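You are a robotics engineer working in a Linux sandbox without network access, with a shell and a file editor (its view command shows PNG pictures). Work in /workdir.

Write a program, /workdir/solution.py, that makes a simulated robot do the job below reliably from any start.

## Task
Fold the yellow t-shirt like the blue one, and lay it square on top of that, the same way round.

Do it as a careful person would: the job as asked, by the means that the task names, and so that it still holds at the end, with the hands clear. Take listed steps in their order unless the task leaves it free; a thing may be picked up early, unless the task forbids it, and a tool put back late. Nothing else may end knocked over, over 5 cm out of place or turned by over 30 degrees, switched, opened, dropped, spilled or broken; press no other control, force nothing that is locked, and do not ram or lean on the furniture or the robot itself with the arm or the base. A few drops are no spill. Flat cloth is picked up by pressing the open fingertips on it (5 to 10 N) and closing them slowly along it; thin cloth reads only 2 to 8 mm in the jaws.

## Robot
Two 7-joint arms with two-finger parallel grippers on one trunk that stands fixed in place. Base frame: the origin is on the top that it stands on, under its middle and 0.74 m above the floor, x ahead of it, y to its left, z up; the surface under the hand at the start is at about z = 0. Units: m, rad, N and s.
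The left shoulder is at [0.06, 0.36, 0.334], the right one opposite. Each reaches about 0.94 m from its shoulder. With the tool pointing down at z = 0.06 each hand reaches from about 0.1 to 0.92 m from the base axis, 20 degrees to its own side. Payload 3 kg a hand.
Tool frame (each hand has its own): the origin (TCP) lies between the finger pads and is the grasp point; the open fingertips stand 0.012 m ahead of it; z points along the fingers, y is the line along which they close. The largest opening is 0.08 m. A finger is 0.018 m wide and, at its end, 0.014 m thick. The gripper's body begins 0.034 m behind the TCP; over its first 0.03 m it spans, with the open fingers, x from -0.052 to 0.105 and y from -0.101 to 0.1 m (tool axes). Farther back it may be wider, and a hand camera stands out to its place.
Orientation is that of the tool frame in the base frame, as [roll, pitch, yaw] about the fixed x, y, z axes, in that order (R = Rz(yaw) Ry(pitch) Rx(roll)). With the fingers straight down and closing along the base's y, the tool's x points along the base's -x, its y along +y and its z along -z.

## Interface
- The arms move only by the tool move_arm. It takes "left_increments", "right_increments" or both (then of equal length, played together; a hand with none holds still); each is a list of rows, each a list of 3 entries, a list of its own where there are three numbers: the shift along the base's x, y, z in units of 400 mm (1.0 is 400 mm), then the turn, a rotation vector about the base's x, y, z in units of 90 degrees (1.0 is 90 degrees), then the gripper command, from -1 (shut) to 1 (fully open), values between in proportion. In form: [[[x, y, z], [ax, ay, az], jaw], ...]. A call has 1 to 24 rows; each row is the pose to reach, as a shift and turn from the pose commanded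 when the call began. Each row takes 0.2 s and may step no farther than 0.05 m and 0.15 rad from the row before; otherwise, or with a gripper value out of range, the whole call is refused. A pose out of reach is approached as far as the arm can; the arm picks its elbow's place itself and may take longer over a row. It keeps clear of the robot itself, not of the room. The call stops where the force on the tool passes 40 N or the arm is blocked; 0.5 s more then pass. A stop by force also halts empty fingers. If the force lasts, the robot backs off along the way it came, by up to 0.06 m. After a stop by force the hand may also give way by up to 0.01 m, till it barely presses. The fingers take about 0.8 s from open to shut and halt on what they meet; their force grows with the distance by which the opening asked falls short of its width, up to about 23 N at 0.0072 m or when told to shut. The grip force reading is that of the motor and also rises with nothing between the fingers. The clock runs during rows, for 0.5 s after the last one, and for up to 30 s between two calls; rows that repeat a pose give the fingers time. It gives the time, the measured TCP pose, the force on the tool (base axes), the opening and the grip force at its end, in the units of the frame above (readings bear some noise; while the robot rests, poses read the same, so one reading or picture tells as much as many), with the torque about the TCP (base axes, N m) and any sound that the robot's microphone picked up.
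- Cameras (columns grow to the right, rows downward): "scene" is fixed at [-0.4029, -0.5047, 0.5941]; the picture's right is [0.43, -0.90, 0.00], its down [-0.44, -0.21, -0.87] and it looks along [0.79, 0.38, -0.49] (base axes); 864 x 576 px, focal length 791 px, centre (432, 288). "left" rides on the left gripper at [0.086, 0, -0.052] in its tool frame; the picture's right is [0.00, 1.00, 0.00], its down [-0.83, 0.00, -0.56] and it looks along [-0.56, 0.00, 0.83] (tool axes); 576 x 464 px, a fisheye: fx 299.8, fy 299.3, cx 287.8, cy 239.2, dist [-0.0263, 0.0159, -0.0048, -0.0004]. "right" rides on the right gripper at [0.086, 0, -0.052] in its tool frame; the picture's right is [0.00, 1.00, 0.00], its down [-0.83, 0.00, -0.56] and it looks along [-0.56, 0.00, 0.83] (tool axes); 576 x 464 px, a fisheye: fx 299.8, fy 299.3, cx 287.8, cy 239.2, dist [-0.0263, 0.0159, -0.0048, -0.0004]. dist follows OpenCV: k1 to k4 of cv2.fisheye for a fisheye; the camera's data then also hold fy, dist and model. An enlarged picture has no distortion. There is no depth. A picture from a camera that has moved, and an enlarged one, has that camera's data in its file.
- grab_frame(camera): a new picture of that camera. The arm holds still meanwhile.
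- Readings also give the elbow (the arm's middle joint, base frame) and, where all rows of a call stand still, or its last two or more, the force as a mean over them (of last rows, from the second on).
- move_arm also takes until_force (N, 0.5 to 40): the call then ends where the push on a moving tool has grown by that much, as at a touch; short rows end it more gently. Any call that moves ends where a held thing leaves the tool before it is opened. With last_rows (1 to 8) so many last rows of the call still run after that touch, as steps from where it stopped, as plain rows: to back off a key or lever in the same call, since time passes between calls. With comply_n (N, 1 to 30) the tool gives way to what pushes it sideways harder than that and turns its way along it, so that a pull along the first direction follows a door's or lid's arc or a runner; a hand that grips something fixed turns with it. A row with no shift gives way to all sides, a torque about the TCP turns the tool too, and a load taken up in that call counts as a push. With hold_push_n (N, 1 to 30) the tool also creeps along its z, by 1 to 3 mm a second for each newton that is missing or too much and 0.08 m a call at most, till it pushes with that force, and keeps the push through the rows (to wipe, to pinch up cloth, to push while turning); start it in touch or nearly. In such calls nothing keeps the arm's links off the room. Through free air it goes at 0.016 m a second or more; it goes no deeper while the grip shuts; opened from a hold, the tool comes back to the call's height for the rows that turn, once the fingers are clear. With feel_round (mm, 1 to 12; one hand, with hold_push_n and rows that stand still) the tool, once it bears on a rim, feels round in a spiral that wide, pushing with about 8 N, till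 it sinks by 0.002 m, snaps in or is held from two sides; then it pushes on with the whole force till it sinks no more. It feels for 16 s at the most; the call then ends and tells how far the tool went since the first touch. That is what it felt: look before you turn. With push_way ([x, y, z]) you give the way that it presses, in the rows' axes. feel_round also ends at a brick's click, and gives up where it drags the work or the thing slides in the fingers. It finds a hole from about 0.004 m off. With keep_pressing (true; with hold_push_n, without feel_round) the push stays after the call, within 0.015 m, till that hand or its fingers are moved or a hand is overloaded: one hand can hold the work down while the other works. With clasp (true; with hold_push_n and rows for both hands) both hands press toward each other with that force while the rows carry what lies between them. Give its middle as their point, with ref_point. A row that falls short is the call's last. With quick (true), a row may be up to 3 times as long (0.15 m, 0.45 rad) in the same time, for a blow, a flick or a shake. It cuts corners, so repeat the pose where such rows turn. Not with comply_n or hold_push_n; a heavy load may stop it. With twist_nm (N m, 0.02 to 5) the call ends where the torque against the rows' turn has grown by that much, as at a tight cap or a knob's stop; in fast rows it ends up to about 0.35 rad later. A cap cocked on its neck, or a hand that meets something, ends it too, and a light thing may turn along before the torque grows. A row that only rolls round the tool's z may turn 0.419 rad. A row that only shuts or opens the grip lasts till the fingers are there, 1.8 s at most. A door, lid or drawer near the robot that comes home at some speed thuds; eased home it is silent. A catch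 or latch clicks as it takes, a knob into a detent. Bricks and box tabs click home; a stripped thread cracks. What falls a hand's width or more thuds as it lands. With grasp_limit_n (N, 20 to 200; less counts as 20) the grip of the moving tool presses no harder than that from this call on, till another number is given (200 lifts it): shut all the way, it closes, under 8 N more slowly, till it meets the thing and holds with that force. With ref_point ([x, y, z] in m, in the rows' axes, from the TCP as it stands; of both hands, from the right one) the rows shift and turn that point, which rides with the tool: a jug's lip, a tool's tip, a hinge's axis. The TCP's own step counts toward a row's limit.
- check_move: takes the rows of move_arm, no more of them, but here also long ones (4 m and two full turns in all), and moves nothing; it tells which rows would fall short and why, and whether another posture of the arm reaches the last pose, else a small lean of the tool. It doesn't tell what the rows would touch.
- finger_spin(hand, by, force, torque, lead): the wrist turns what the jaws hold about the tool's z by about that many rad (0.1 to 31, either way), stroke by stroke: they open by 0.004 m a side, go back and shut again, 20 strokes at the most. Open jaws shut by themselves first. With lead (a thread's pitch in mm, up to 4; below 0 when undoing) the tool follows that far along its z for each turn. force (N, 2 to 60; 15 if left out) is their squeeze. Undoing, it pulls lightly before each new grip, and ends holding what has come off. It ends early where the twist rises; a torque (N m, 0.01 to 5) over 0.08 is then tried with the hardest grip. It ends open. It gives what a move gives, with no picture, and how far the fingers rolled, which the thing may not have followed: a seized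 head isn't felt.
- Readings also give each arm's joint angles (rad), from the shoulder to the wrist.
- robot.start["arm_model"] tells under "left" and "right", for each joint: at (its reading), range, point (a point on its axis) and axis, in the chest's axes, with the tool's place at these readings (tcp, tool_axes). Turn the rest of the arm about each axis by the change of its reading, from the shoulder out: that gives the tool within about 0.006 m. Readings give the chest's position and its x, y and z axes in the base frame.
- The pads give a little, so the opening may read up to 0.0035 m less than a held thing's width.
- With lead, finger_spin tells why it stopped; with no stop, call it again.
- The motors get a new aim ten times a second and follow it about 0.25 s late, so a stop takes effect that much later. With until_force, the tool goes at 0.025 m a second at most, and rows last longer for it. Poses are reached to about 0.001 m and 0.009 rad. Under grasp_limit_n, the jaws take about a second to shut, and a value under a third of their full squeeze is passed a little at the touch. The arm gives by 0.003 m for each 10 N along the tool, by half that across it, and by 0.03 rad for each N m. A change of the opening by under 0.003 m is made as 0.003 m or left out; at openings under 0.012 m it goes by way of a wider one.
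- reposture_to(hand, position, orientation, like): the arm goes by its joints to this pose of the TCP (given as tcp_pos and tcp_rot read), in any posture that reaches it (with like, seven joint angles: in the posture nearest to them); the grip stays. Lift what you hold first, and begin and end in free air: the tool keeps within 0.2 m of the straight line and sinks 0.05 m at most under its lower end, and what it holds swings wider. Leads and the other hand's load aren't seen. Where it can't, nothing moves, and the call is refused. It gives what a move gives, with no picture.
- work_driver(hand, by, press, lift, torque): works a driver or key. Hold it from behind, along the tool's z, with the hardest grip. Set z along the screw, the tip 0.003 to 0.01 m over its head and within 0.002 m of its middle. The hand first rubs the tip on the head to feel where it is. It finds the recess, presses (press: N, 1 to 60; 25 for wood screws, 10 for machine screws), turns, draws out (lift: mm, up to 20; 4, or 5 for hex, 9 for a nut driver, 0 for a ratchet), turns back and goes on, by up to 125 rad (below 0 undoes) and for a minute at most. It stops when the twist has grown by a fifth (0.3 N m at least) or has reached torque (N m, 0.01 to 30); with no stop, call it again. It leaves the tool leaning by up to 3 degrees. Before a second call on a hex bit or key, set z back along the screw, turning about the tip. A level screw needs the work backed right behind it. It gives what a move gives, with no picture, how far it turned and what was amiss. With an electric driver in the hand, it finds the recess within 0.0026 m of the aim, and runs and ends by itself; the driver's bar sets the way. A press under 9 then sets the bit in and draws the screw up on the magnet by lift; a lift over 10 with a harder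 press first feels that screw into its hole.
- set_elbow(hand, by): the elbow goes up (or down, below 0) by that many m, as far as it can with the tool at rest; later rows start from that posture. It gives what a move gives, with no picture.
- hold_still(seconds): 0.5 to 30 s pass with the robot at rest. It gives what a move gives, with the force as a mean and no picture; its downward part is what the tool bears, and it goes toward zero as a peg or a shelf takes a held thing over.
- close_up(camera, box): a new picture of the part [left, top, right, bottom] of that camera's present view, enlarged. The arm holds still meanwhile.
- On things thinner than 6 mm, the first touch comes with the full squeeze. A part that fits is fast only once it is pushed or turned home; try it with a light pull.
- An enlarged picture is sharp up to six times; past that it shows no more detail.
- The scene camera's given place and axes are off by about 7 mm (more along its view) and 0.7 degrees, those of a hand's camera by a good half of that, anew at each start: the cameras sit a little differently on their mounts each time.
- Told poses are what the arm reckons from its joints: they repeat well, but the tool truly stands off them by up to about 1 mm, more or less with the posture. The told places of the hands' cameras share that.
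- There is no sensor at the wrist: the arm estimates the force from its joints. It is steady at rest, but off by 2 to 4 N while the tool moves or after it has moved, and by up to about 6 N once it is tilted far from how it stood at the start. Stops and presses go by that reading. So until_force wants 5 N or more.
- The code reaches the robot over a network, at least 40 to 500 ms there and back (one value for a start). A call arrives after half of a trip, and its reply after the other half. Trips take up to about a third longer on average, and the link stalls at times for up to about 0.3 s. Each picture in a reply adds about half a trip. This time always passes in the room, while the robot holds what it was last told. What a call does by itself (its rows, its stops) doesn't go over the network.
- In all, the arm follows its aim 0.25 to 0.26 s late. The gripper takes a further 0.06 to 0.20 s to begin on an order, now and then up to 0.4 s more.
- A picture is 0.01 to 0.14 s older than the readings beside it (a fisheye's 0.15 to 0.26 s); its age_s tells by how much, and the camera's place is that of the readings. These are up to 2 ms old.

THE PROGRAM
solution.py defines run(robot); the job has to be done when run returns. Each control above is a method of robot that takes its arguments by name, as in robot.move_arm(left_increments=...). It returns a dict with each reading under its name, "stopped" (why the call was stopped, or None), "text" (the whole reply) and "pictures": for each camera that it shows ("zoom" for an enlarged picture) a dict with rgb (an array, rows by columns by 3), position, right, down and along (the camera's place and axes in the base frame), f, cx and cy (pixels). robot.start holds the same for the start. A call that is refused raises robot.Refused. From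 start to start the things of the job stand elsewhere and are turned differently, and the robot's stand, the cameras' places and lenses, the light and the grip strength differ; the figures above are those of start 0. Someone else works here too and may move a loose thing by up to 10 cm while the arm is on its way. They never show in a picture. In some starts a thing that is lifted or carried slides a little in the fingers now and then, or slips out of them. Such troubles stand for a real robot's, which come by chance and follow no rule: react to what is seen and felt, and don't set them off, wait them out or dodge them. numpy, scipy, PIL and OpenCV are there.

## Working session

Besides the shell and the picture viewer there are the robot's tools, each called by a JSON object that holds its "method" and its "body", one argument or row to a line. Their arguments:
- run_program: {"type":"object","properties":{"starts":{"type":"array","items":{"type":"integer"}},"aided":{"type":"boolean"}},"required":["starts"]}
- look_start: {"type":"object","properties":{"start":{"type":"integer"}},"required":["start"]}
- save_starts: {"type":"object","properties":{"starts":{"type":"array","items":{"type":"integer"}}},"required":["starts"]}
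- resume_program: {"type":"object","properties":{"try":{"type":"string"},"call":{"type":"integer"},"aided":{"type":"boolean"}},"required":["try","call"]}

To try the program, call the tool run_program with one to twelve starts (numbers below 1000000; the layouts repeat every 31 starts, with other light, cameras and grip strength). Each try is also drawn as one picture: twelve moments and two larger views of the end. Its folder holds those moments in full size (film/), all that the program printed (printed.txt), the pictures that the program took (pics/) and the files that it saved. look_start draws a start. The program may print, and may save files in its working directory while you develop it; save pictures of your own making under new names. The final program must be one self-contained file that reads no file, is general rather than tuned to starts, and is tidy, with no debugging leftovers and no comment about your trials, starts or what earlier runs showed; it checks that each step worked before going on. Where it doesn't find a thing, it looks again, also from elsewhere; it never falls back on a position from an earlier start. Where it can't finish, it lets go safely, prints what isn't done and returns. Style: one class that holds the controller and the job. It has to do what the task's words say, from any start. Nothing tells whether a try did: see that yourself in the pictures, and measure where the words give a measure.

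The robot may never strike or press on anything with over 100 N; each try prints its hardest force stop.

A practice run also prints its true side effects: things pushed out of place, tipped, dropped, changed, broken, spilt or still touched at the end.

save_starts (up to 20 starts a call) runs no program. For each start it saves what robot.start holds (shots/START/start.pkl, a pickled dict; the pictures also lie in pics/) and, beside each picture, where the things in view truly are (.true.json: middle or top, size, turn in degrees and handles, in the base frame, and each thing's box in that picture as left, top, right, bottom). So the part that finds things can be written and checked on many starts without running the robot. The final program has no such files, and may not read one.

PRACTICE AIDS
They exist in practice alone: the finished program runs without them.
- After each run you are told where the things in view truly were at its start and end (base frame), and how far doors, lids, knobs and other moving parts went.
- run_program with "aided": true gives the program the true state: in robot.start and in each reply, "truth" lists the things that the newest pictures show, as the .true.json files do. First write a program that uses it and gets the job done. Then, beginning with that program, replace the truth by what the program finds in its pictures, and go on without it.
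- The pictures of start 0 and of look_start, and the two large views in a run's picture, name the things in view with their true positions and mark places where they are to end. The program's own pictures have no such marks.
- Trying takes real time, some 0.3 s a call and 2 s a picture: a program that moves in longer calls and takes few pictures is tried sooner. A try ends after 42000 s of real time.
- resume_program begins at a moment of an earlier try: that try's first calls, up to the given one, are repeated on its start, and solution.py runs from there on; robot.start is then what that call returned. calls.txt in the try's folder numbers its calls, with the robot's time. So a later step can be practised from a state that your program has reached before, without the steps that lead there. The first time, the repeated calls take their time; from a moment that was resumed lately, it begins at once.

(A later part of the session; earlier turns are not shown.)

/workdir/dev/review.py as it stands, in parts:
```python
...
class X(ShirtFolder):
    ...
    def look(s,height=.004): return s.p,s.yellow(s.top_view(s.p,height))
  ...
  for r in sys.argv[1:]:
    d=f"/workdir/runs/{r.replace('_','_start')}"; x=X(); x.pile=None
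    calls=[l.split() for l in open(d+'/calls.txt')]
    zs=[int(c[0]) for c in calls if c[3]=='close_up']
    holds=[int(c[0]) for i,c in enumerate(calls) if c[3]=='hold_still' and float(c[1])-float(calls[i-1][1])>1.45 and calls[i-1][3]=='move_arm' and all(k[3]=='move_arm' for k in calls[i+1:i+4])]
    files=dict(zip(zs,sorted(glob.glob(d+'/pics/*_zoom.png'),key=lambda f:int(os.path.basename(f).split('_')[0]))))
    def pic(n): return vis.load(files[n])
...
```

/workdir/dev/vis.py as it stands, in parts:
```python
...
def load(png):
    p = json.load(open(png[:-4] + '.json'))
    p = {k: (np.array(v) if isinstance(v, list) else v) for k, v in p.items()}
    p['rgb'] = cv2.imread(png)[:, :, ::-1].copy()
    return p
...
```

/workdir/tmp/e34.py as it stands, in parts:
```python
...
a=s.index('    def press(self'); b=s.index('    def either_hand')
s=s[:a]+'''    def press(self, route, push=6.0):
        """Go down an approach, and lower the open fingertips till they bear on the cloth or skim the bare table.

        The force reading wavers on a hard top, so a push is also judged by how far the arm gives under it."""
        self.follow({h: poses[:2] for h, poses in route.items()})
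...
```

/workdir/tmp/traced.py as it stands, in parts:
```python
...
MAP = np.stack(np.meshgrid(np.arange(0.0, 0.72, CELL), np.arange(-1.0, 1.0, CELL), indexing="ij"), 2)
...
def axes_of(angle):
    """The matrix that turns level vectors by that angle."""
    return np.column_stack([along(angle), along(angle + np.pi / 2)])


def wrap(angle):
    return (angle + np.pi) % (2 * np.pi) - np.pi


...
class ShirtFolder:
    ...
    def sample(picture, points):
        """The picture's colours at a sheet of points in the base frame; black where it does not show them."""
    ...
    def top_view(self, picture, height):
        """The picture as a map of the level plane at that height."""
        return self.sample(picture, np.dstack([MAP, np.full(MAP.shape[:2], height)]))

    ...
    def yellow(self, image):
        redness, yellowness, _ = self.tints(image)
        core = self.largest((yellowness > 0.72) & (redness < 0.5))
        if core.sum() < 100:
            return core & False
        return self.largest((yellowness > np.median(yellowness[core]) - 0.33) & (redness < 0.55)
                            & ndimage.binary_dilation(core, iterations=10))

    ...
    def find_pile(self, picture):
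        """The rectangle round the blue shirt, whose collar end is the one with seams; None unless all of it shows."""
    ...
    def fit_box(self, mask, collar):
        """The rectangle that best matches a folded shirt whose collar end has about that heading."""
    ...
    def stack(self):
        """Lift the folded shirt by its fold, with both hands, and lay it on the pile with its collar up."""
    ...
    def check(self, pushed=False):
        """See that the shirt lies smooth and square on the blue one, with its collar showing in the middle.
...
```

View /workdir/tmp/a.png

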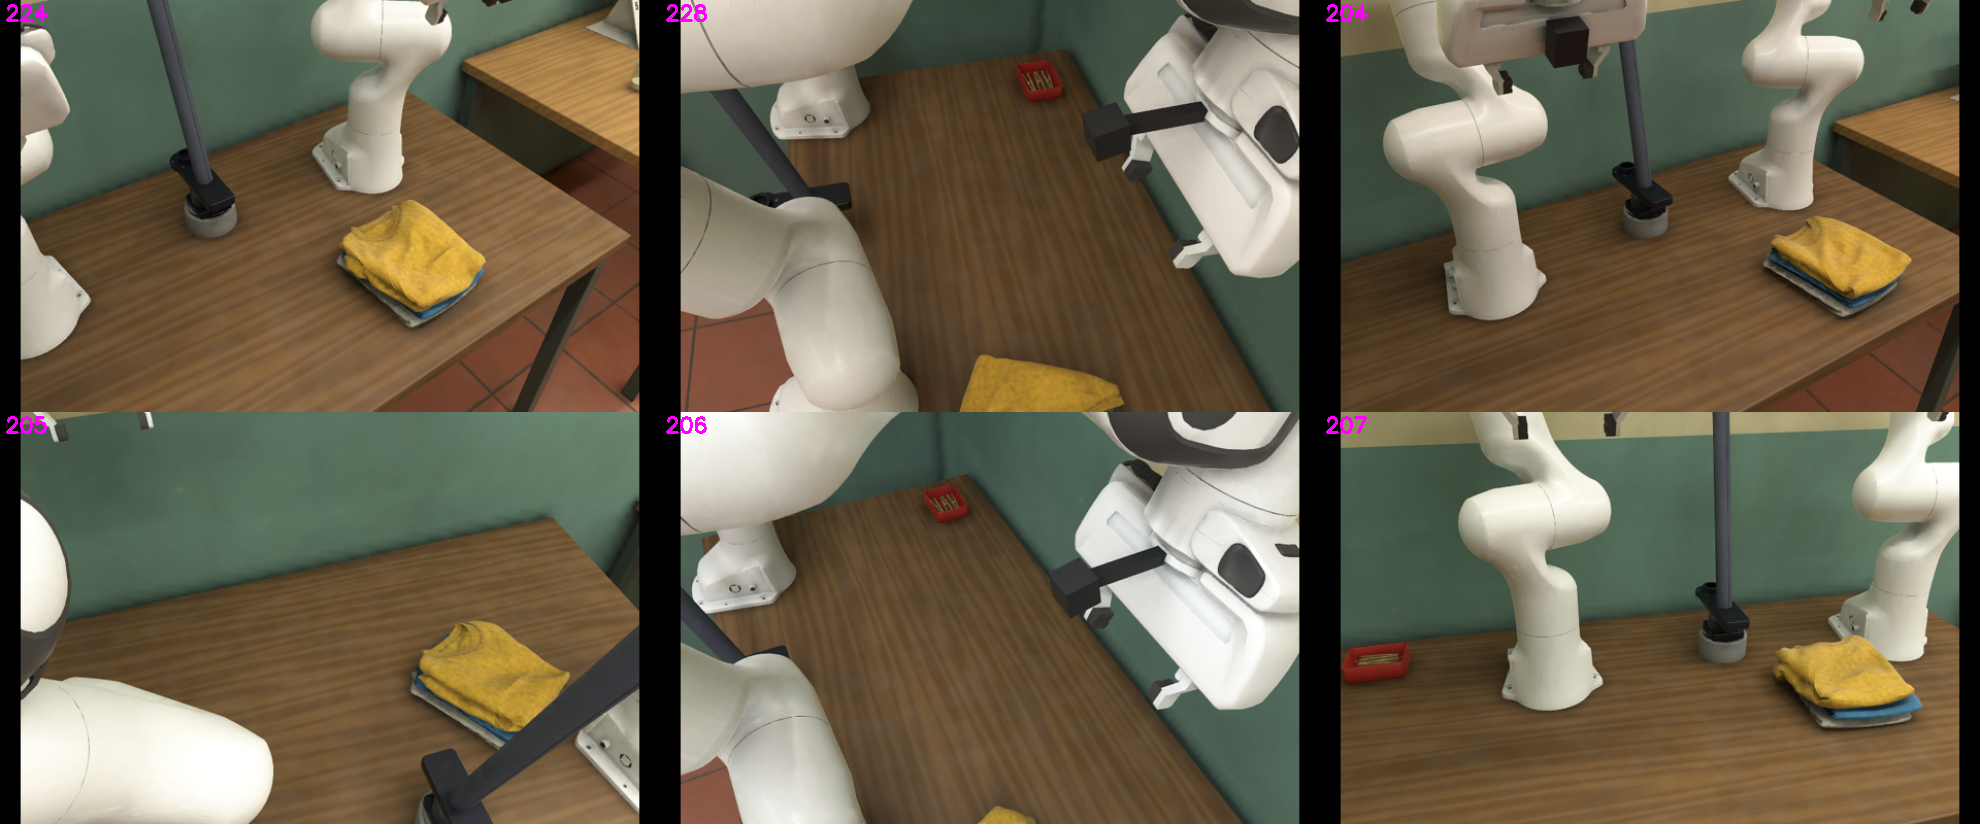

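View /workdir/runs/059_start207/film.png

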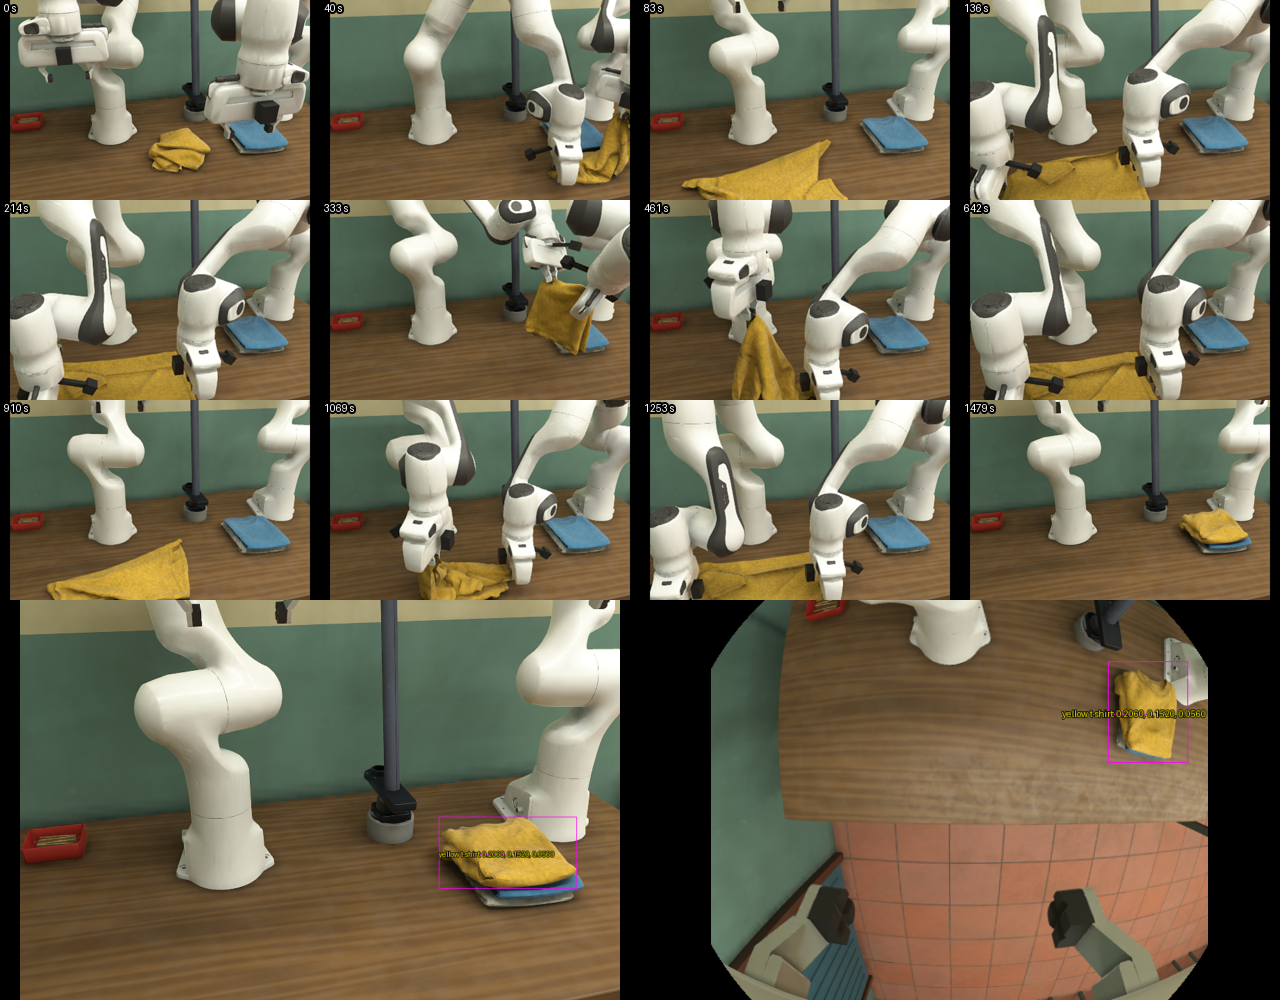

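```bash
cd /workdir; sed -n 470,880p solution.py
```

```text
    @staticmethod
    def end_of(points, way):
        """Where two lines just inside a patch's sides, the left one first, leave its end that lies along a way."""
        axes = axes_of(heading(way))
        depth, side = (points @ axes).T
        band = side[np.abs(depth - np.percentile(depth, 99.5) + 0.055) < 0.015]
        if band.size < 400:
            raise Mess("the shirt has no broad end")
        lines = np.percentile(band, [99, 1]) + [-0.015, 0.015]
        return np.array([axes @ [depth[np.abs(side - line) < 0.006].max(initial=depth.min()), line]
                         for line in lines])

    @staticmethod
    def distances(points, corners):
        """From each point to the nearest side of a polygon."""
        sides = np.roll(corners, -1, 0) - corners
        offsets = points[:, None] - corners
        share = np.clip((offsets * sides).sum(2) / ((sides * sides).sum(1) + 1e-12), 0, 1)
        return np.linalg.norm(offsets - share[..., None] * sides, axis=2).min(1)

    @staticmethod
    def far_sleeve(far_pit, swing, sleeve):
        """The outline, as depth and side, from the far armpit round the sleeve and along the collar."""
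        shoulder, armpit = SHOULDER_SEAM + [0, far_pit - ARMPIT[1]], np.array([ARMPIT[0], far_pit])
        cuff = [root + sleeve * axes_of(swing) @ edge for root, edge in zip((armpit, shoulder), SLEEVE_EDGES)]
        return [armpit, *cuff, shoulder, *COLLAR]

    def fit_outline(self, mask, outline, guesses, leeway):
        """The outline(*shape), lying across in front of the robot with its neck either way, that best matches a patch.

        Each guess is a usual shape and how far it lies turned."""
        rim, leeway = self.outline(mask)[::2], np.array(leeway)
        outside = ndimage.distance_transform_edt(~mask) * CELL
        model = outline(*guesses[0][0])
        counts = np.ceil(np.linalg.norm(np.roll(model, -1, 0) - model, axis=1) / 0.03).astype(int)

        def frame(angle, side):
            return axes_of(angle).T * [[1], [side]]

        def placed(values, side):
            corners = values[:2] + outline(*values[3:]) @ frame(values[2], side)
            return corners, self.spread(np.vstack([corners, corners[:1]]), counts)

        def misses(values, side, usual):
            corners, marks = placed(values, side)
            back = ndimage.map_coordinates(outside, ((marks - MAP[0, 0]) / CELL).T, order=1, mode="nearest")
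            strain = (values[3:] - usual) / leeway
            return np.r_[self.distances(rim, corners), back, 0.005 * strain * (1 + strain ** 2)]

        fits = []
        for (usual, slant), side, turn, shift in product(guesses, (1, -1), (-0.25, 0.0, 0.25), (0.0, 0.02)):
            start = np.r_[0, 0, turn - side * (np.pi / 2 + slant), usual]
            start[:2] = rim.mean(0) - placed(start, side)[1].mean(0) + [shift, 0]
            fits.append((least_squares(misses, start, args=(side, usual), loss="soft_l1", f_scale=0.003, max_nfev=15,
                                       x_scale=np.r_[0.02, 0.02, 0.1, leeway]), side))
        fit, side = min(fits, key=lambda f: f[0].cost)
        return Lie(fit.x[:2], frame(fit.x[2], side), fit.x[3:], placed(fit.x, side)[0],
                   np.sqrt(np.sum(fit.fun ** 2) / len(rim)))

    def fit_slanting(self, mask):
        """The shirt lying doubled along the line from its far hem corner to its near cuff or shoulder."""
        def outline(hem_depth, hem_side, end_depth, end_side, swing, sleeve, flap_turn, flap):
            hem, end = np.array([hem_depth, hem_side]), np.array([end_depth, end_side])
            other_hem = hem + flap * along(2 * heading(end - hem) + np.pi / 2 + flap_turn)
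            return np.array([hem, *self.far_sleeve(ARMPIT[1], swing, sleeve),
                             (0.036, max(0.75 * end_side, -SHOULDER_SEAM[1])), end, hem, other_hem, end])

        guesses = [((LENGTH - 0.02, ARMPIT[1] + 0.01, *end, 0.0, 1.06, 0.0, 0.28), slant)
                   for end, slant in (((0.1, -0.23), 0.87), ((0.03, -0.14), 0.65))]
        return self.fit_outline(mask, outline, guesses, (0.035, 0.03, 0.03, 0.035, 0.2, 0.12, 0.15, 0.02))

    def fit_flat(self, mask):
        """The shirt lying flat with its near side folded in."""
        def outline(near_top, near_hem, far_pit, far_hem, near_length, far_length, swing, sleeve):
            shoulder = np.interp(near_top, (COLLAR[0, 1], SHOULDER_SEAM[1]), (COLLAR[0, 0], SHOULDER_SEAM[0]))
            return np.array([(near_length, -near_hem), (far_length, far_hem), *self.far_sleeve(far_pit, swing, sleeve),
                             (shoulder, -near_top)])

        return self.fit_outline(mask, outline, [((0.095, 0.095, ARMPIT[1], ARMPIT[1], LENGTH, LENGTH, 0.0, 0.9), 0.0)],
                                (0.03, 0.05, 0.015, 0.045, 0.03, 0.03, 0.25, 0.5))

    def neckline(self, picture, collar, frame, height, arc, leeway):
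        """How clearly an arc of the deep front neckline shows, and how far off within a leeway in millimetres, at a
        collar whose depth and side run along frame's rows."""
        grid = np.stack(np.meshgrid(np.arange(-0.03, 0.13, 0.001), np.arange(-0.1, 0.1, 0.001), indexing="ij"), 2)
        image = self.sample(picture, np.dstack([collar + grid @ frame, np.full(grid.shape[:2], height)]))
        brightness = np.log(image.astype(np.float32).mean(2) + 4)
        dd, dn, nn = (ndimage.gaussian_filter(brightness, 2.0, order) for order in ((2, 0), (1, 1), (0, 2)))
        shifts = np.array(list(product(range(-leeway, leeway + 1), repeat=2)))[:, None]
        angles = np.linspace(*arc, 40)
        scores = []
        for deep, wide in NECKLINE:
            line = np.column_stack([0.012 + (deep - 0.012) * np.cos(angles), wide * np.sin(angles)])
            d, n = (normal := np.array([wide * np.cos(angles), (deep - 0.012) * np.sin(angles)])) / np.hypot(*normal)
            cells = tuple(np.moveaxis(np.round((line - grid[0, 0]) / 0.001).astype(int) + shifts, 2, 0))
            scores.append(np.clip(d * d * dd[cells] + 2 * d * n * dn[cells] + n * n * nn[cells], -0.008, 0.008).mean(1))
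        score = np.mean(scores, 0) / 0.008
        return score.max(), shifts[np.argmax(score), 0] * 0.001

    def fit_box(self, mask, collar):
        """The rectangle that best matches a folded shirt whose collar end has about that heading."""
        rim = self.outline(mask)
        angle = np.radians(cv2.minAreaRect(rim.astype(np.float32))[2])
        angle = collar + (angle - collar + np.pi / 4) % (np.pi / 2) - np.pi / 4
        spans = np.ptp(np.percentile(MAP[mask] @ axes_of(angle), [2, 98], axis=0), axis=0)
        fit = least_squares(lambda v: self.beyond(Box(v[:2], *v[2:]), rim), np.r_[MAP[mask].mean(0), angle, spans],
                            loss="soft_l1", f_scale=0.003, x_scale=[1, 1, 10, 1, 1])
        return Box(fit.x[:2], *fit.x[2:])

    @staticmethod
    def bounds(mask, angle):
        """The least rectangle with that heading that holds a patch."""
        low, high = np.percentile(MAP[mask] @ axes_of(angle), [0.03, 99.97], axis=0)
        return Box(axes_of(angle) @ (low + high) / 2, angle, *(high - low))

    @staticmethod
    def beyond(box, points):
        """How far points lie outside a rectangle; below zero inside."""
        return (np.abs((points - box.middle) @ axes_of(box.heading)) - [box.length / 2, box.width / 2]).max(-1)

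    # ------------------------------------------------------------ hands at work

    def at(self, hand, place, height, yaw=None, tilt=0.0, opening=None):
        """A pose for a hand; yaw and opening stay as they are unless given."""
        now = self.pose[hand]
        return np.array([*place[:2], height, now[3] if yaw is None else yaw, tilt, 0.0,
                         now[6] if opening is None else opening])

    def go(self, route, stiffness, step=0.045):
        """Plan and follow a route whose poses have the same stiffness for both hands."""
        self.follow(self.clear([(route, stiffness)]), step)

    def clear(self, options, detour=False, easy=1.2, patience=1):
        """The planned form of the first easy one of some routes, or else of the easiest."""
        least, best = np.inf, None
        for route, stiffness in options:
            cost, eased = self.plan(route, {h: stiffness for h in route}, detour, patience)
            if cost < least:
                least, best = cost, eased
            if least < easy * len(route) ** 2:
                break
        if best is None:
            raise NoWay("no clear way for the arms")
        return best

    def reach(self, hand, place, least=0.33):
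        """How awkward a place on the table is for a hand: 0 where it is neither too near nor too far."""
        radius = np.linalg.norm(np.asarray(place) - self.shoulder(hand), axis=-1)
        crowding = 0.24 - np.linalg.norm(np.asarray(place) - self.shoulder(OTHER[hand]), axis=-1)
        return np.maximum(0, np.maximum.reduce([least - radius, radius - 0.77, crowding]))

    def between(self, hand, first, last):
        """A pose halfway between two, turned much like the lower one, that keeps away from the hand's shoulder."""
        pose = (first + last) / 2
        pose[3] += 0.35 * (last[3] - first[3]) * np.sign(first[2] - last[2])
        arm = pose[:2] - self.shoulder(hand)
        pose[:2] += unit(arm) * max(0, 0.4 - np.linalg.norm(arm))
        return pose

    def parking(self, places, levels):
        """Routes that raise the hands to look down at places: both at once, or either of them first."""
        route = {}
        for h, pose in self.pose.items():
            risen = np.r_[pose[:2], max(pose[2], min(pose[2] + 0.05, 0.14)), pose[3:]]
            end = self.at(h, places[h], levels[h], yaw=0.0, tilt=0.87 - levels[h], opening=0.08)
            if np.abs(end - pose).max() > 0.025:
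                route[h] = [risen, self.between(h, risen, end), end]
        options = [(route, [HOLDING, LOOSE, AIMING])]
        if len(route) == 2:
            for late in HANDS:
                in_turn = {h: poses[:1] + poses if h == late else poses + poses[-1:] for h, poses in route.items()}
                options.append((in_turn, [HOLDING, LOOSE, LOOSE, AIMING]))
        return options

    def park(self, over=None, height=0.52):
        """Raise both hands to look down, each at its half of the table or one of them at a place; gives that hand."""
        low, high = self.walls[2:] + [0.19, -0.19]
        places, near = {h: (0.38, np.clip(0.34 * SIDE[h], low, high)) for h in HANDS}, None
        if over is not None:
            near = HANDS[int(over[1] < np.clip(0, low + 0.42, high - 0.42))]
            places[near] = (np.clip(over[0] + 0.03, 0.36, 0.42), np.clip(over[1], low, high))
            places[OTHER[near]] = (0.38, np.clip(-SIDE[near] * max(0.34, 0.42 - SIDE[near] * over[1]), low, high))
        for attempt in range(3):
            options = self.parking(places, {h: height if h == near else 0.52 for h in HANDS})
            try:
                if options[0][0]:
                    self.follow(self.clear(options, patience=1 + 2 * attempt))
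                break
            except Trouble:
                if attempt == 2:
                    raise
                self.free_arms()
        for h in HANDS:
            if abs(self.state[h + "_joint angles"][2]) > 0.5:
                self.straighten(h, self.pose[h])
        return near

    def free_arms(self):
        """Bring each hand by itself, turned as it may, to open air in front of its shoulder."""
        for h in sorted(HANDS, key=lambda h: -self.pose[h][2]):
            ends = [self.at(h, (x, y * SIDE[h]), z) for x, y, z in product((0.38, 0.3), (0.22, 0.32), (0.4, 0.25))]
            risen = self.at(h, self.pose[h], max(self.pose[h][2], 0.12))
            with suppress(NoWay):
                self.follow(self.clear([({h: [risen, end]}, [LOOSE] * 2) for end in ends]))
                self.straighten(h, self.pose[h])

    def straighten(self, hand, pose):
        """Go to a pose by the joints, with the elbow upright."""
        turn = heading(pose[:2] - self.shoulder(hand)) * -SIDE[hand]
        orientation = Rotation.from_matrix(tool_axes(pose[3:6])).as_euler("xyz")
        with suppress(self.robot.Refused):
            self.read(self.robot.reposture_to(hand=hand, position=pose[:3].tolist(), orientation=orientation.tolist(),
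                                              like=[turn, -0.4, 0, 2.0, 0, 2.0, turn]))

    def approach(self, options, **effort):
        """The route for the best of some options, each the hands' grips and ways onward (x, y, z, turn, roll)."""
        routes = []
        for grips, ways in options:
            route = {}
            for h, grip in grips.items():
                yaw = heading(grip.out) + np.pi / 2
                route[h] = [np.array([*grip.place, height, yaw, 0.0, grip.roll, grip.gap])
                            for height in (max(grip.level, PILE_TOP) + 0.05, grip.level + TIP + 0.004)]
                route[h] += [np.array([*row[:3], yaw + row[3], 0.0, sum(row[4:]), 0.0]) for row in ways.get(h, ())]
            routes.append((route, [LOOSE, HOLDING, PINCHING] + [HOLDING] * (len(route[h]) - 2)))
        try:
            return self.clear(routes, True, **effort)
        except NoWay:
            if any(self.holds(h) for h in HANDS):
                raise
            self.park()
            return self.clear(routes, True, **effort)

    def press(self, route, push=6.0):
        """Go down an approach, and lower the open fingertips till they bear on the cloth or skim the bare table.

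        The force reading wavers on a hard top, so a push is also judged by how far the arm gives under it.
        Each new attempt at a step skims the table more closely."""
        self.follow({h: poses[:2] for h, poses in route.items()})
        idle = {h: self.state[h + "_ft_force"][2] for h in route}
        goals = {h: poses[2] + 0.002 * UP for h, poses in route.items()}
        skim = 0.0015 - 0.0006 * min(self.failures, 2)
        lowest = {h: skim + np.abs(tool_axes(goal[3:6])[2]) @ [0.009, goal[6] / 2 + 0.01, TIP]
                  for h, goal in goals.items()}
        gives = {h: 0.0008 * np.linalg.norm(goal[:2] - self.shoulder(h)) for h, goal in goals.items()}
        touched = self.feel(goals, 6, 8)
        if max(self.pose[h][2] - goals[h][2] for h in route) > 0.016:
            raise Trouble("something stands under a hand")
        aims = {h: (self.pose if touched else goals)[h][2] for h in route}
        drops = {h: 0.001 if touched else 0.0042 for h in route}
        for _ in range(8):
            drops = {h: min(drop, self.pose[h][2] - lowest[h]) for h, drop in drops.items()}
            aims = {h: aim - drops.get(h, 0) for h, aim in aims.items()}
            if self.send({h: self.pose[h] - np.outer([0.6, 1.0], drop * UP) for h, drop in drops.items()})["stopped"]:
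                raise Trouble("a hand met the table too hard")
            pushes = {h: max(self.state[h + "_ft_force"][2] - idle[h], (self.pose[h][2] - aims[h]) / gives[h])
                      for h in route}
            drops = {h: np.clip((push - now) * gives[h], -0.0015, 0.003) for h, now in pushes.items()
                     if now > 1.7 * push or now < 0.7 * push and self.pose[h][2] > lowest[h] + 0.0002}
            if not drops:
                return

    def either_hand(self, grip, way):
        """The options for one hand's work, the hand that reaches better first."""
        places = np.vstack([grip.place, way[:, :2]])
        costs = {h: self.reach(h, places).max() + self.reach(h, grip.place, 0.42) - 0.02 * SIDE[h] * places[:, 1].mean()
                 for h in HANDS}
        return [({h: grip}, {h: way}) for h in sorted(HANDS, key=costs.get)]

    def take(self, *options, **effort):
        """Pinch the cloth as in the best of the options; gives the poses of the ways onward."""
        route = self.approach(options, **effort)
        grips = next(grips for grips, _ in options if grips.keys() == route.keys()
                     and all(np.allclose(grips[h].place, route[h][1, :2]) for h in grips))
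        self.press(route)
        rows, steps = {}, int(max(grip.gap for grip in grips.values()) / 0.009)
        for h, grip in grips.items():
            rows[h] = np.tile(self.pose[h], (steps + 2, 1))
            rows[h][:, 6] = np.r_[np.linspace(grip.gap, 0.0125, steps + 1)[1:], 0, 0]
            shares = np.minimum(1 - rows[h][:, 6] / grip.gap, 0.85)
            rows[h][:, :2] -= np.outer(shares * (grip.gap / 2 if grip.anchored else 0.003), grip.out)
        if self.send(rows)["stopped"] and self.send({h: self.pose[h][None] for h in grips})["stopped"]:
            raise Trouble("a hand met the table too hard")
        if not all(self.holds(h, grip.least) for h, grip in grips.items()):
            self.put({h: self.pose[h] + np.outer([0, 0.03], [*(grip.anchored * grip.out), 1, 0, 0, 0, 0])
                      for h, grip in grips.items()})
            raise Trouble("a pinch caught too little")
        return {h: poses[3:] for h, poses in route.items()}

    def holds(self, hand, least=ONE_LAYER):
        return self.opening[hand] == 0 and least < self.state[hand + "_width"] < 0.025

    def release(self, hands, opening=0.04):
        self.send({h: np.r_[self.pose[h][:6], opening][None] for h in hands})

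    @staticmethod
    def and_off(way, sweep=0.04):
        """A way with one more row, that far on and 3 cm up, for the hand to leave by."""
        way = np.vstack([way, way[-1]])
        way[-1, :3] += [*(sweep * unit(way[-2, :2] - way[-4, :2])), 0.03]
        return way

    def put(self, route, step=0.025):
        """Follow a route, and open the jaws on its last leg, so that the pinched edge falls forward."""
        self.follow({h: poses[:-1] for h, poses in route.items()}, step)
        shares = np.tile([0, 0, 0.1, 0.45, 0.8, 1.0], (7, 1)).T
        shares[:, 2] **= 3
        rows = {h: self.pose[h] + shares * np.clip(poses[-1] - poses[-2], -0.15, 0.15) for h, poses in route.items()}
        self.send({h: np.column_stack([poses[:, :6], np.full(len(poses), 0.025)]) for h, poses in rows.items()})

    def let_go(self):
        """Bring whatever hangs from the hands down to the table, and open them."""
        high = sorted((h for h in HANDS if self.holds(h) and self.pose[h][2] > 0.1), key=lambda h: abs(self.pose[h][1]))
        for h in HANDS:
            if self.opening[h] < 0.02 and h not in high[:1]:
                self.release([h])
        for h in high[:1]:
            spot = self.free_spot()
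            way = [self.at(h, spot, max(self.pose[h][2], 0.3)), self.at(h, spot - [0.04, 0], 0.08)]
            with suppress(Trouble, self.robot.Refused):
                self.go({h: way}, [LOOSE] * 2)
            self.shirt_at = self.pose[h][:2]
            self.release([h])

    def free_spot(self, lean=0.0):
        """A place on the table that both hands reach well, with free room round it and round a point that far left."""
        spots = np.column_stack([np.full(41, 0.38), np.linspace(-0.2, 0.2, 41)])
        middle = np.clip(0, *(self.walls[2:] + [0.55, -0.55]))
        room = np.minimum(self.room_at(spots), self.room_at(spots + [0, lean]))
        return spots[np.argmax(np.minimum(room, 0.15) - 0.2 * np.abs(spots[:, 1] - middle))]

    def stretch(self, limit):
        """Draw the hands apart, to a limit or till the cloth is taut; gives their distance without the stretch."""
        hand = min(HANDS, key=lambda h: abs(self.pose[h][1]))
        apart = self.pose[hand][:3] - self.pose[OTHER[hand]][:3]
        self.feel({hand: self.pose[hand] + np.r_[limit * unit(apart) - apart, 0, 0, 0, 0]}, 6, 5)
        if not all(self.holds(h) for h in HANDS):
            raise Mess("the shirt slipped from the fingers")
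        return 0.93 * np.linalg.norm(self.pose["left"][:3] - self.pose["right"][:3])

    @staticmethod
    def placed(middles, angles, point):
        """A point, given as ahead and to the left, of each of many things that lie at those places and headings."""
        ahead = along(angles).T
        return middles + point[0] * ahead + point[1] * left_of(ahead)

    def find_spot(self, span, trail, cloth, wanted):
        """Where to lay cloth held by two hands: their middle and the heading in which it trails away from them.

        cloth lists its points as distance outward and to the left, and how far each may lie past the table's edge;
        both hands should reach the point wanted."""
        x, y, angle = (g.ravel() for g in np.meshgrid(np.arange(0.15, 0.4, 0.01), np.arange(-0.6, 0.6, 0.01),
                                                      np.arange(-0.3, 0.31, 0.05)))
        middles = np.column_stack([x, y])
        cost = 0.04 * angle ** 2 + 0.01 * np.abs(y) - 0.1 * np.minimum(x, 0.3)
        cost += 0.4 * sum(self.reach(h, self.placed(middles, angle, wanted)) for h in HANDS)
        far, right, left = self.table
        for *point, overhang in cloth:
            points = self.placed(middles, angle, point)
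            cost += np.maximum(0, 0.035 - self.room_at(points))
            cost += np.maximum(0, points[:, 0] - min(far + overhang, self.walls[1] - 0.05))
        for h in HANDS:
            end, start = (self.placed(middles, angle, (outward, SIDE[h] * span / 2)) for outward in (0.02, trail))
            near, wide = (np.linalg.norm(points - self.shoulder(h), axis=1) for points in (end, start))
            cost += 0.3 * self.reach(h, end) + np.maximum(0, 0.25 - near) + 0.5 * np.maximum(0, wide - 0.74)
            cost += np.maximum(0, start[:, 0] - self.walls[1] + 0.06)
            cost += 2 * np.maximum(0, np.maximum(end[:, 1] - left, right - end[:, 1]) + 0.09)
        best = np.argmin(cost)
        return Spot(middles[best], angle[best], cost[best])

    def laying(self, spot, span, depth, turn):
        """The hands' way, as rows of x, y, z, turn, that hangs cloth free and trails it onto the table at a spot."""
        way = {}
        for h in HANDS:
            end = spot.middle + axes_of(spot.heading) @ [0, SIDE[h] * span / 2]
            first = min(depth + 0.04, (self.walls[1] - 0.06 - end[0]) / np.cos(spot.heading))
            stations = [(first - 0.02, depth + 0.07), (first, depth + 0.015), (0.85 * first, 0.8 * depth), (0.05, 0.04),
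                        (0.02, 0.022)]
            way[h] = [(*(end + outward * along(spot.heading)), height, turn) for outward, height in stations]
        return way

    def lay(self, spot, span, depth):
        """Lay down what the two hands hold, and let go."""
        turn = wrap(spot.heading + np.pi / 2 - heading(self.pose["left"][:2] - self.pose["right"][:2]))
        way = self.laying(spot, span, depth, turn)
        route = {h: [self.at(h, row, row[2], self.pose[h][3] + row[3]) for row in way[h]] for h in HANDS}
        route = self.clear([(route, [stiffness] * 5) for stiffness in (HOLDING, LOOSE)])
        self.follow({h: poses[:1] for h, poses in route.items()}, 0.04)
        self.follow({h: poses[1:] for h, poses in route.items()}, 0.03)
        self.release(route)

    # ---------------------------------------------------------------- looking

    def survey(self):
        """Find the pile and the shirt, from other places too if need be, and map the table."""
        for over in (None, (0.4, 0.1), (0.3, 0.55), (0.3, -0.55)):
            self.park(over)
            pictures = {h: self.photo(h) for h in HANDS}
            shirt = self.yellow(np.where(MAP[..., 1:] > 0, *(self.top_view(pictures[h], 0.01) for h in HANDS)))
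            piles = [(abs(pile.middle[1] - self.pose[h][1]), pile) for h in HANDS
                     if (pile := self.find_pile(pictures[h]))]
            if piles:
                self.pile = min(piles, key=lambda found: found[0])[1]
            if shirt.any() and (piles or self.pile and self.beyond(self.pile, MAP[shirt]).min() < 0):
                self.shirt_at = MAP[shirt].mean(0)
                self.map_table(pictures)
                return
        raise Trouble("the yellow shirt or the blue one is not to be seen")

    def close_look(self, place):
        """A sharp picture from above a place."""
```

```bash
cd /workdir; sed -n 250,300p src/40_job.py; tail -8 solution.py; cat tmp/smoke.py; nproc
```

```text
            radius = (held - top) @ out
            height, tug = (0.03, 0.005 * out - 0.004 * down) if grip is pair[0] else (0.022, 0.006 * out)
            way[h] = self.and_off([(*(held - radius * (1 - c) * out - tug * (c < 0)), height + s * max(radius, 0.02), 0)
                                   for c, s in ((0.55, 0.55), (0.0, 0.9), (-0.65, 0.55), (-1.0, 0.0))])
        self.trace("fold", points=[g.place for g in pair], lines=[[top, top + 0.4 * crease]])
        self.put(self.take((grips, way)))
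        self.collar = heading(-down)

    def tuck_in(self):
        """Fold in what still sticks out at the strip's sides; gives the strip and its patch."""
        for _ in range(4):
            _, mask = self.look(0.006)
            strip = self.fit_box(mask, self.collar)
            rim, across = self.outline(mask), along(strip.heading + np.pi / 2)
            aside = (rim - strip.middle) @ across
            tip, over = rim[np.argmax(np.abs(aside))], np.abs(aside).max() - strip.width / 2
            self.trace("strip", box=np.hstack(strip), over=over, lines=[self.rim_of(strip)])
            past = np.max((strip.middle - rim) @ along(strip.heading)) - strip.length / 2
            self.trace("past", past=past)
            if not (0.402 < strip.length < 0.45 and 0.146 < strip.width < 0.184 and past < 0.018):
                break
            if over < 0.015:
                return strip, mask
            out = across * np.sign((tip - strip.middle) @ across)
            grip = Grip(self.within(mask, tip - 0.007 * out, 0.006), out, 0.026)
            held = grip.place - 0.013 * out
            travel = (held - strip.middle) @ out - strip.width / 2 + np.clip(1.7 * over, 0.04, 0.09)
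            way = self.and_off([(*(held - share * travel * out), 0.033 + rise * travel, 0)
                                for share, rise in ((0.15, 0.2), (0.45, 0.35), (0.8, 0.2), (1.0, 0.0))])
            self.put(self.take(*self.either_hand(grip, way)))
        raise Mess("the shirt's sides are not folded in neatly")

    def end_grips(self, mask, out, bite, least):
        """Two pinches, the left one first, through all layers of the end along out, and how far in they reach."""
        ends = self.end_of(MAP[mask], out)
        inner = (ends @ out).min() - bite
        gaps = np.minimum(ends @ out - inner + 0.008, 0.08)
        return [Grip(end + (inner + gap / 2 - end @ out) * out, out, gap, 0.14 * bite, True, 0.11, least)
                for end, gap in zip(ends, gaps)], inner

    def fold_in_half(self):
        """Carry the strip's hem over to its collar, having drawn it in till both hands reach that far."""
        strip, mask = self.tuck_in()
        out = -along(strip.heading)
        pair, inner = self.end_grips(mask, out, 0.025 + 0.007 * self.failures, 0.0023)
        rest = self.end_of(MAP[mask], -out)
        landing = rest.mean(0) + max(0.011, 0.433 - strip.length) * out - [0.006, 0]
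        radius, aside = (inner - landing @ out) / 2, (landing - (pair[0].place + pair[1].place) / 2) @ left_of(out)
        pulls = np.maximum(abs(landing[1]) - np.array([0.175, 0.21, 0.245, 0.275]), 0.0) / abs(out[1])
        crease = landing + (radius + 0.01) * out + np.outer([-0.09, 0, 0.09], left_of(out))
        rooms = {pull: min(self.room_at(crease + pull * out).min(), 0.025) for pull in pulls}
                self.return_pile()
            self.park()
        except (Trouble, self.robot.Refused) as trouble:
            print(f"Nor is all put back: {trouble}.")


def run(robot):
    ShirtFolder(robot).work()
import sys; sys.path[:0]=['/workdir/dev','/workdir']
import solution as so, numpy as np; from mock import Mock
so.PATIENCE=30
so.run(Mock(0))
class S(so.ShirtFolder):
    def pile_outline(s,e): s.park(e); return s.pile._replace(middle=e)
x=S(Mock(12)); x.survey(); x.pile_home=x.pile.middle+[-.08,-.08]; x.give_up(); print(x.pile.middle-x.pile_home)
x=S(Mock(12)); x.survey()
try: x.draw_pile_near()
except so.Trouble as e: print(e)
2
```

```bash
cd /workdir; cat > dev/sides.py <<'E'
"""sides.py RUNS: every carry, mirrored so that the near side is on the left"""
import sys,os,glob,pickle; sys.path[:0]=['/workdir/dev','/workdir/tmp']
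from review import *
def crop2(x,p,mid,head,z,flip,Rl,Rw,res=.001):
    g=np.stack(np.meshgrid(np.arange(Rl,-Rl,-res)[:int(round(2*Rl/res))],np.arange(Rw,-Rw,-res)[:int(round(2*Rw/res))]*flip,indexing='ij'),2)@axes_of(head).T+mid
    return np.ascontiguousarray(x.sample(p,np.dstack([g,np.full(g.shape[:2],z)])))
out=[]
for r in sys.argv[2:]:
    d=f"/workdir/runs/{r.replace('_','_start')}"; x=X(); x.pile=None
    calls=[l.split() for l in open(d+'/calls.txt')]
    zs=[int(c[0]) for c in calls if c[3]=='close_up']
    holds=[int(c[0]) for i,c in enumerate(calls) if c[3]=='hold_still' and float(c[1])-float(calls[i-1][1])>1.45 and calls[i-1][3]=='move_arm' and all(k[3]=='move_arm' for k in calls[i+1:i+4])]
    files=dict(zip(zs,sorted(glob.glob(d+'/pics/*_zoom.png'),key=lambda f:int(os.path.basename(f).split('_')[0]))))
    def pic(n): return vis.load(files[n])
    for h in holds:
      try:
        before=[z for z in zs if z<h]; after=[z for z in zs if z>h]
        if not after: continue
        for z in before[::-1][:8]:
            pl=x.find_pile(pic(z))
            if pl and abs(pic(z)['position'][1]-pl.middle[1])<.2: x.pile=pl; break
        if x.pile is None: continue
        x.p=pic(after[0]); m=x.look(.045)[1]
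        if not m.any() or np.linalg.norm(MAP[m].mean(0)-x.pile.middle)>.09: continue
        pb=pic(before[-1]); mb=x.yellow(x.top_view(pb,.01))
        for z in before[::-1]:
            ms=x.yellow(x.top_view(pic(z),.006))
            if ms.any() and np.ptp(MAP[ms][:,1])>.37: ps=z; break
        sb=x.fit_box(ms,np.pi/2); q=(MAP[ms]-sb.middle)@axes_of(sb.heading)
        area=[np.sum(s*q[:,0]>np.max(s*q[:,0])-.022) for s in (1,-1)]; neck=1 if area[0]<area[1] else -1
        sb=x.fit_box(ms,neck*np.pi/2); b=x.fit_box(mb,neck*np.pi/2)
        x.out={}; x.collar=x.pile.heading
        try: x.check(); res='OK'
        except Mess as e: res=str(e)
        if 'bad' in x.out: res='neat'
        out.append(dict(r=r,n=after[0],neck=neck,res=res,o=x.out,pile=x.pile,strip=crop2(x,pic(ps),sb.middle,sb.heading,.006,neck,.235,.14),
            pack=crop2(x,pb,b.middle,b.heading,.01,neck,.13,.14),end=crop2(x,x.p,x.pile.middle,x.pile.heading,.045,-neck,.14,.14),dturn=wrap(b.heading-sb.heading)*neck))
        print(r,after[0],neck,round(x.pile.heading,2),res[-20:],flush=True)
      except KeyError: pass
for o in out: o['pile']=tuple(o['pile'])
pickle.dump(out,open(sys.argv[1],'wb'))
E
time python dev/sides.py tmp/sides.pkl $(ls -d runs/05[89]_* | sed 's/runs\///; s/start//')
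python - <<'E'
import pickle,cv2,numpy as np
D=pickle.load(open('/workdir/tmp/sides.pkl','rb'))
def col(o):
    im=np.vstack([o['strip'],o['pack'],o['end']])[...,::-1].copy()
    g=im.astype(np.float32); im=np.clip(g+1.2*(g-cv2.GaussianBlur(g,(0,0),5)),0,255).astype(np.uint8)
    cv2.putText(im,f"{o['r']} {o['n']} n{o['neck']} h{o['pile'][1]:.1f}",(3,14),0,.5,(255,0,255),1); cv2.putText(im,o['res'][-14:],(3,745),0,.5,(255,0,255),1)
    cv2.rectangle(im,(140-88,870-107),(140+88,870+107),(255,255,0),1); return im
d=[o for o in D if o['r'].startswith('059')]
cv2.imwrite('/workdir/tmp/a.png',np.hstack([col(o) for o in d[:7]])); cv2.imwrite('/workdir/tmp/b.png',np.hstack([col(o) for o in d[7:14]]))
E
```

```text
058_192 307 1 0.64 t show in the middle
058_192 557 -1 0.65 OK
058_192 712 1 0.64 OK
058_193 288 -1 -3.02 OK
058_193 427 -1 -3.02  does not lie smooth
058_193 751 -1 -2.97 neat
058_193 1092 -1 -2.92 t show in the middle
058_193 1224 -1 -2.91 OK
058_193 1409 -1 -2.91  the blue one's size
058_194 243 -1 -2.92 OK
058_195 141 -1 -3.0 e square on the pile
058_195 291 -1 -3.0 OK
058_196 159 -1 0.03 OK
058_197 147 -1 -0.49 t show in the middle
058_197 951 1 -0.49 e square on the pile
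058_197 1473 -1 -0.49 e square on the pile
058_198 146 1 0.6 OK
058_199 473 1 -0.14 OK
058_200 801 1 0.16  the blue one's size
058_200 1106 1 0.16 OK
058_201 120 -1 2.81  the blue one's size
058_201 614 -1 2.79 OK
058_202 351 1 -3.03 OK
058_203 121 -1 -2.94 OK
059_204 117 -1 -3.0 OK
059_205 637 1 0.48 OK
059_206 133 1 0.35 t show in the middle
059_206 293 1 0.35 t show in the middle
059_206 485 1 0.35 OK
059_207 126 -1 3.1 neat
059_207 280 -1 3.1  the blue one's size
059_207 535 -1 3.11 OK
059_224 122 -1 -3.03 neat
059_224 350 -1 -3.01 e square on the pile
059_224 585 -1 -3.01 OK
059_228 261 1 -0.48 OK
059_228 430 -1 -0.48 neat
059_228 592 1 -0.48 OK
real	0m29.913s
user	0m27.337s
sys	0m2.555s
```

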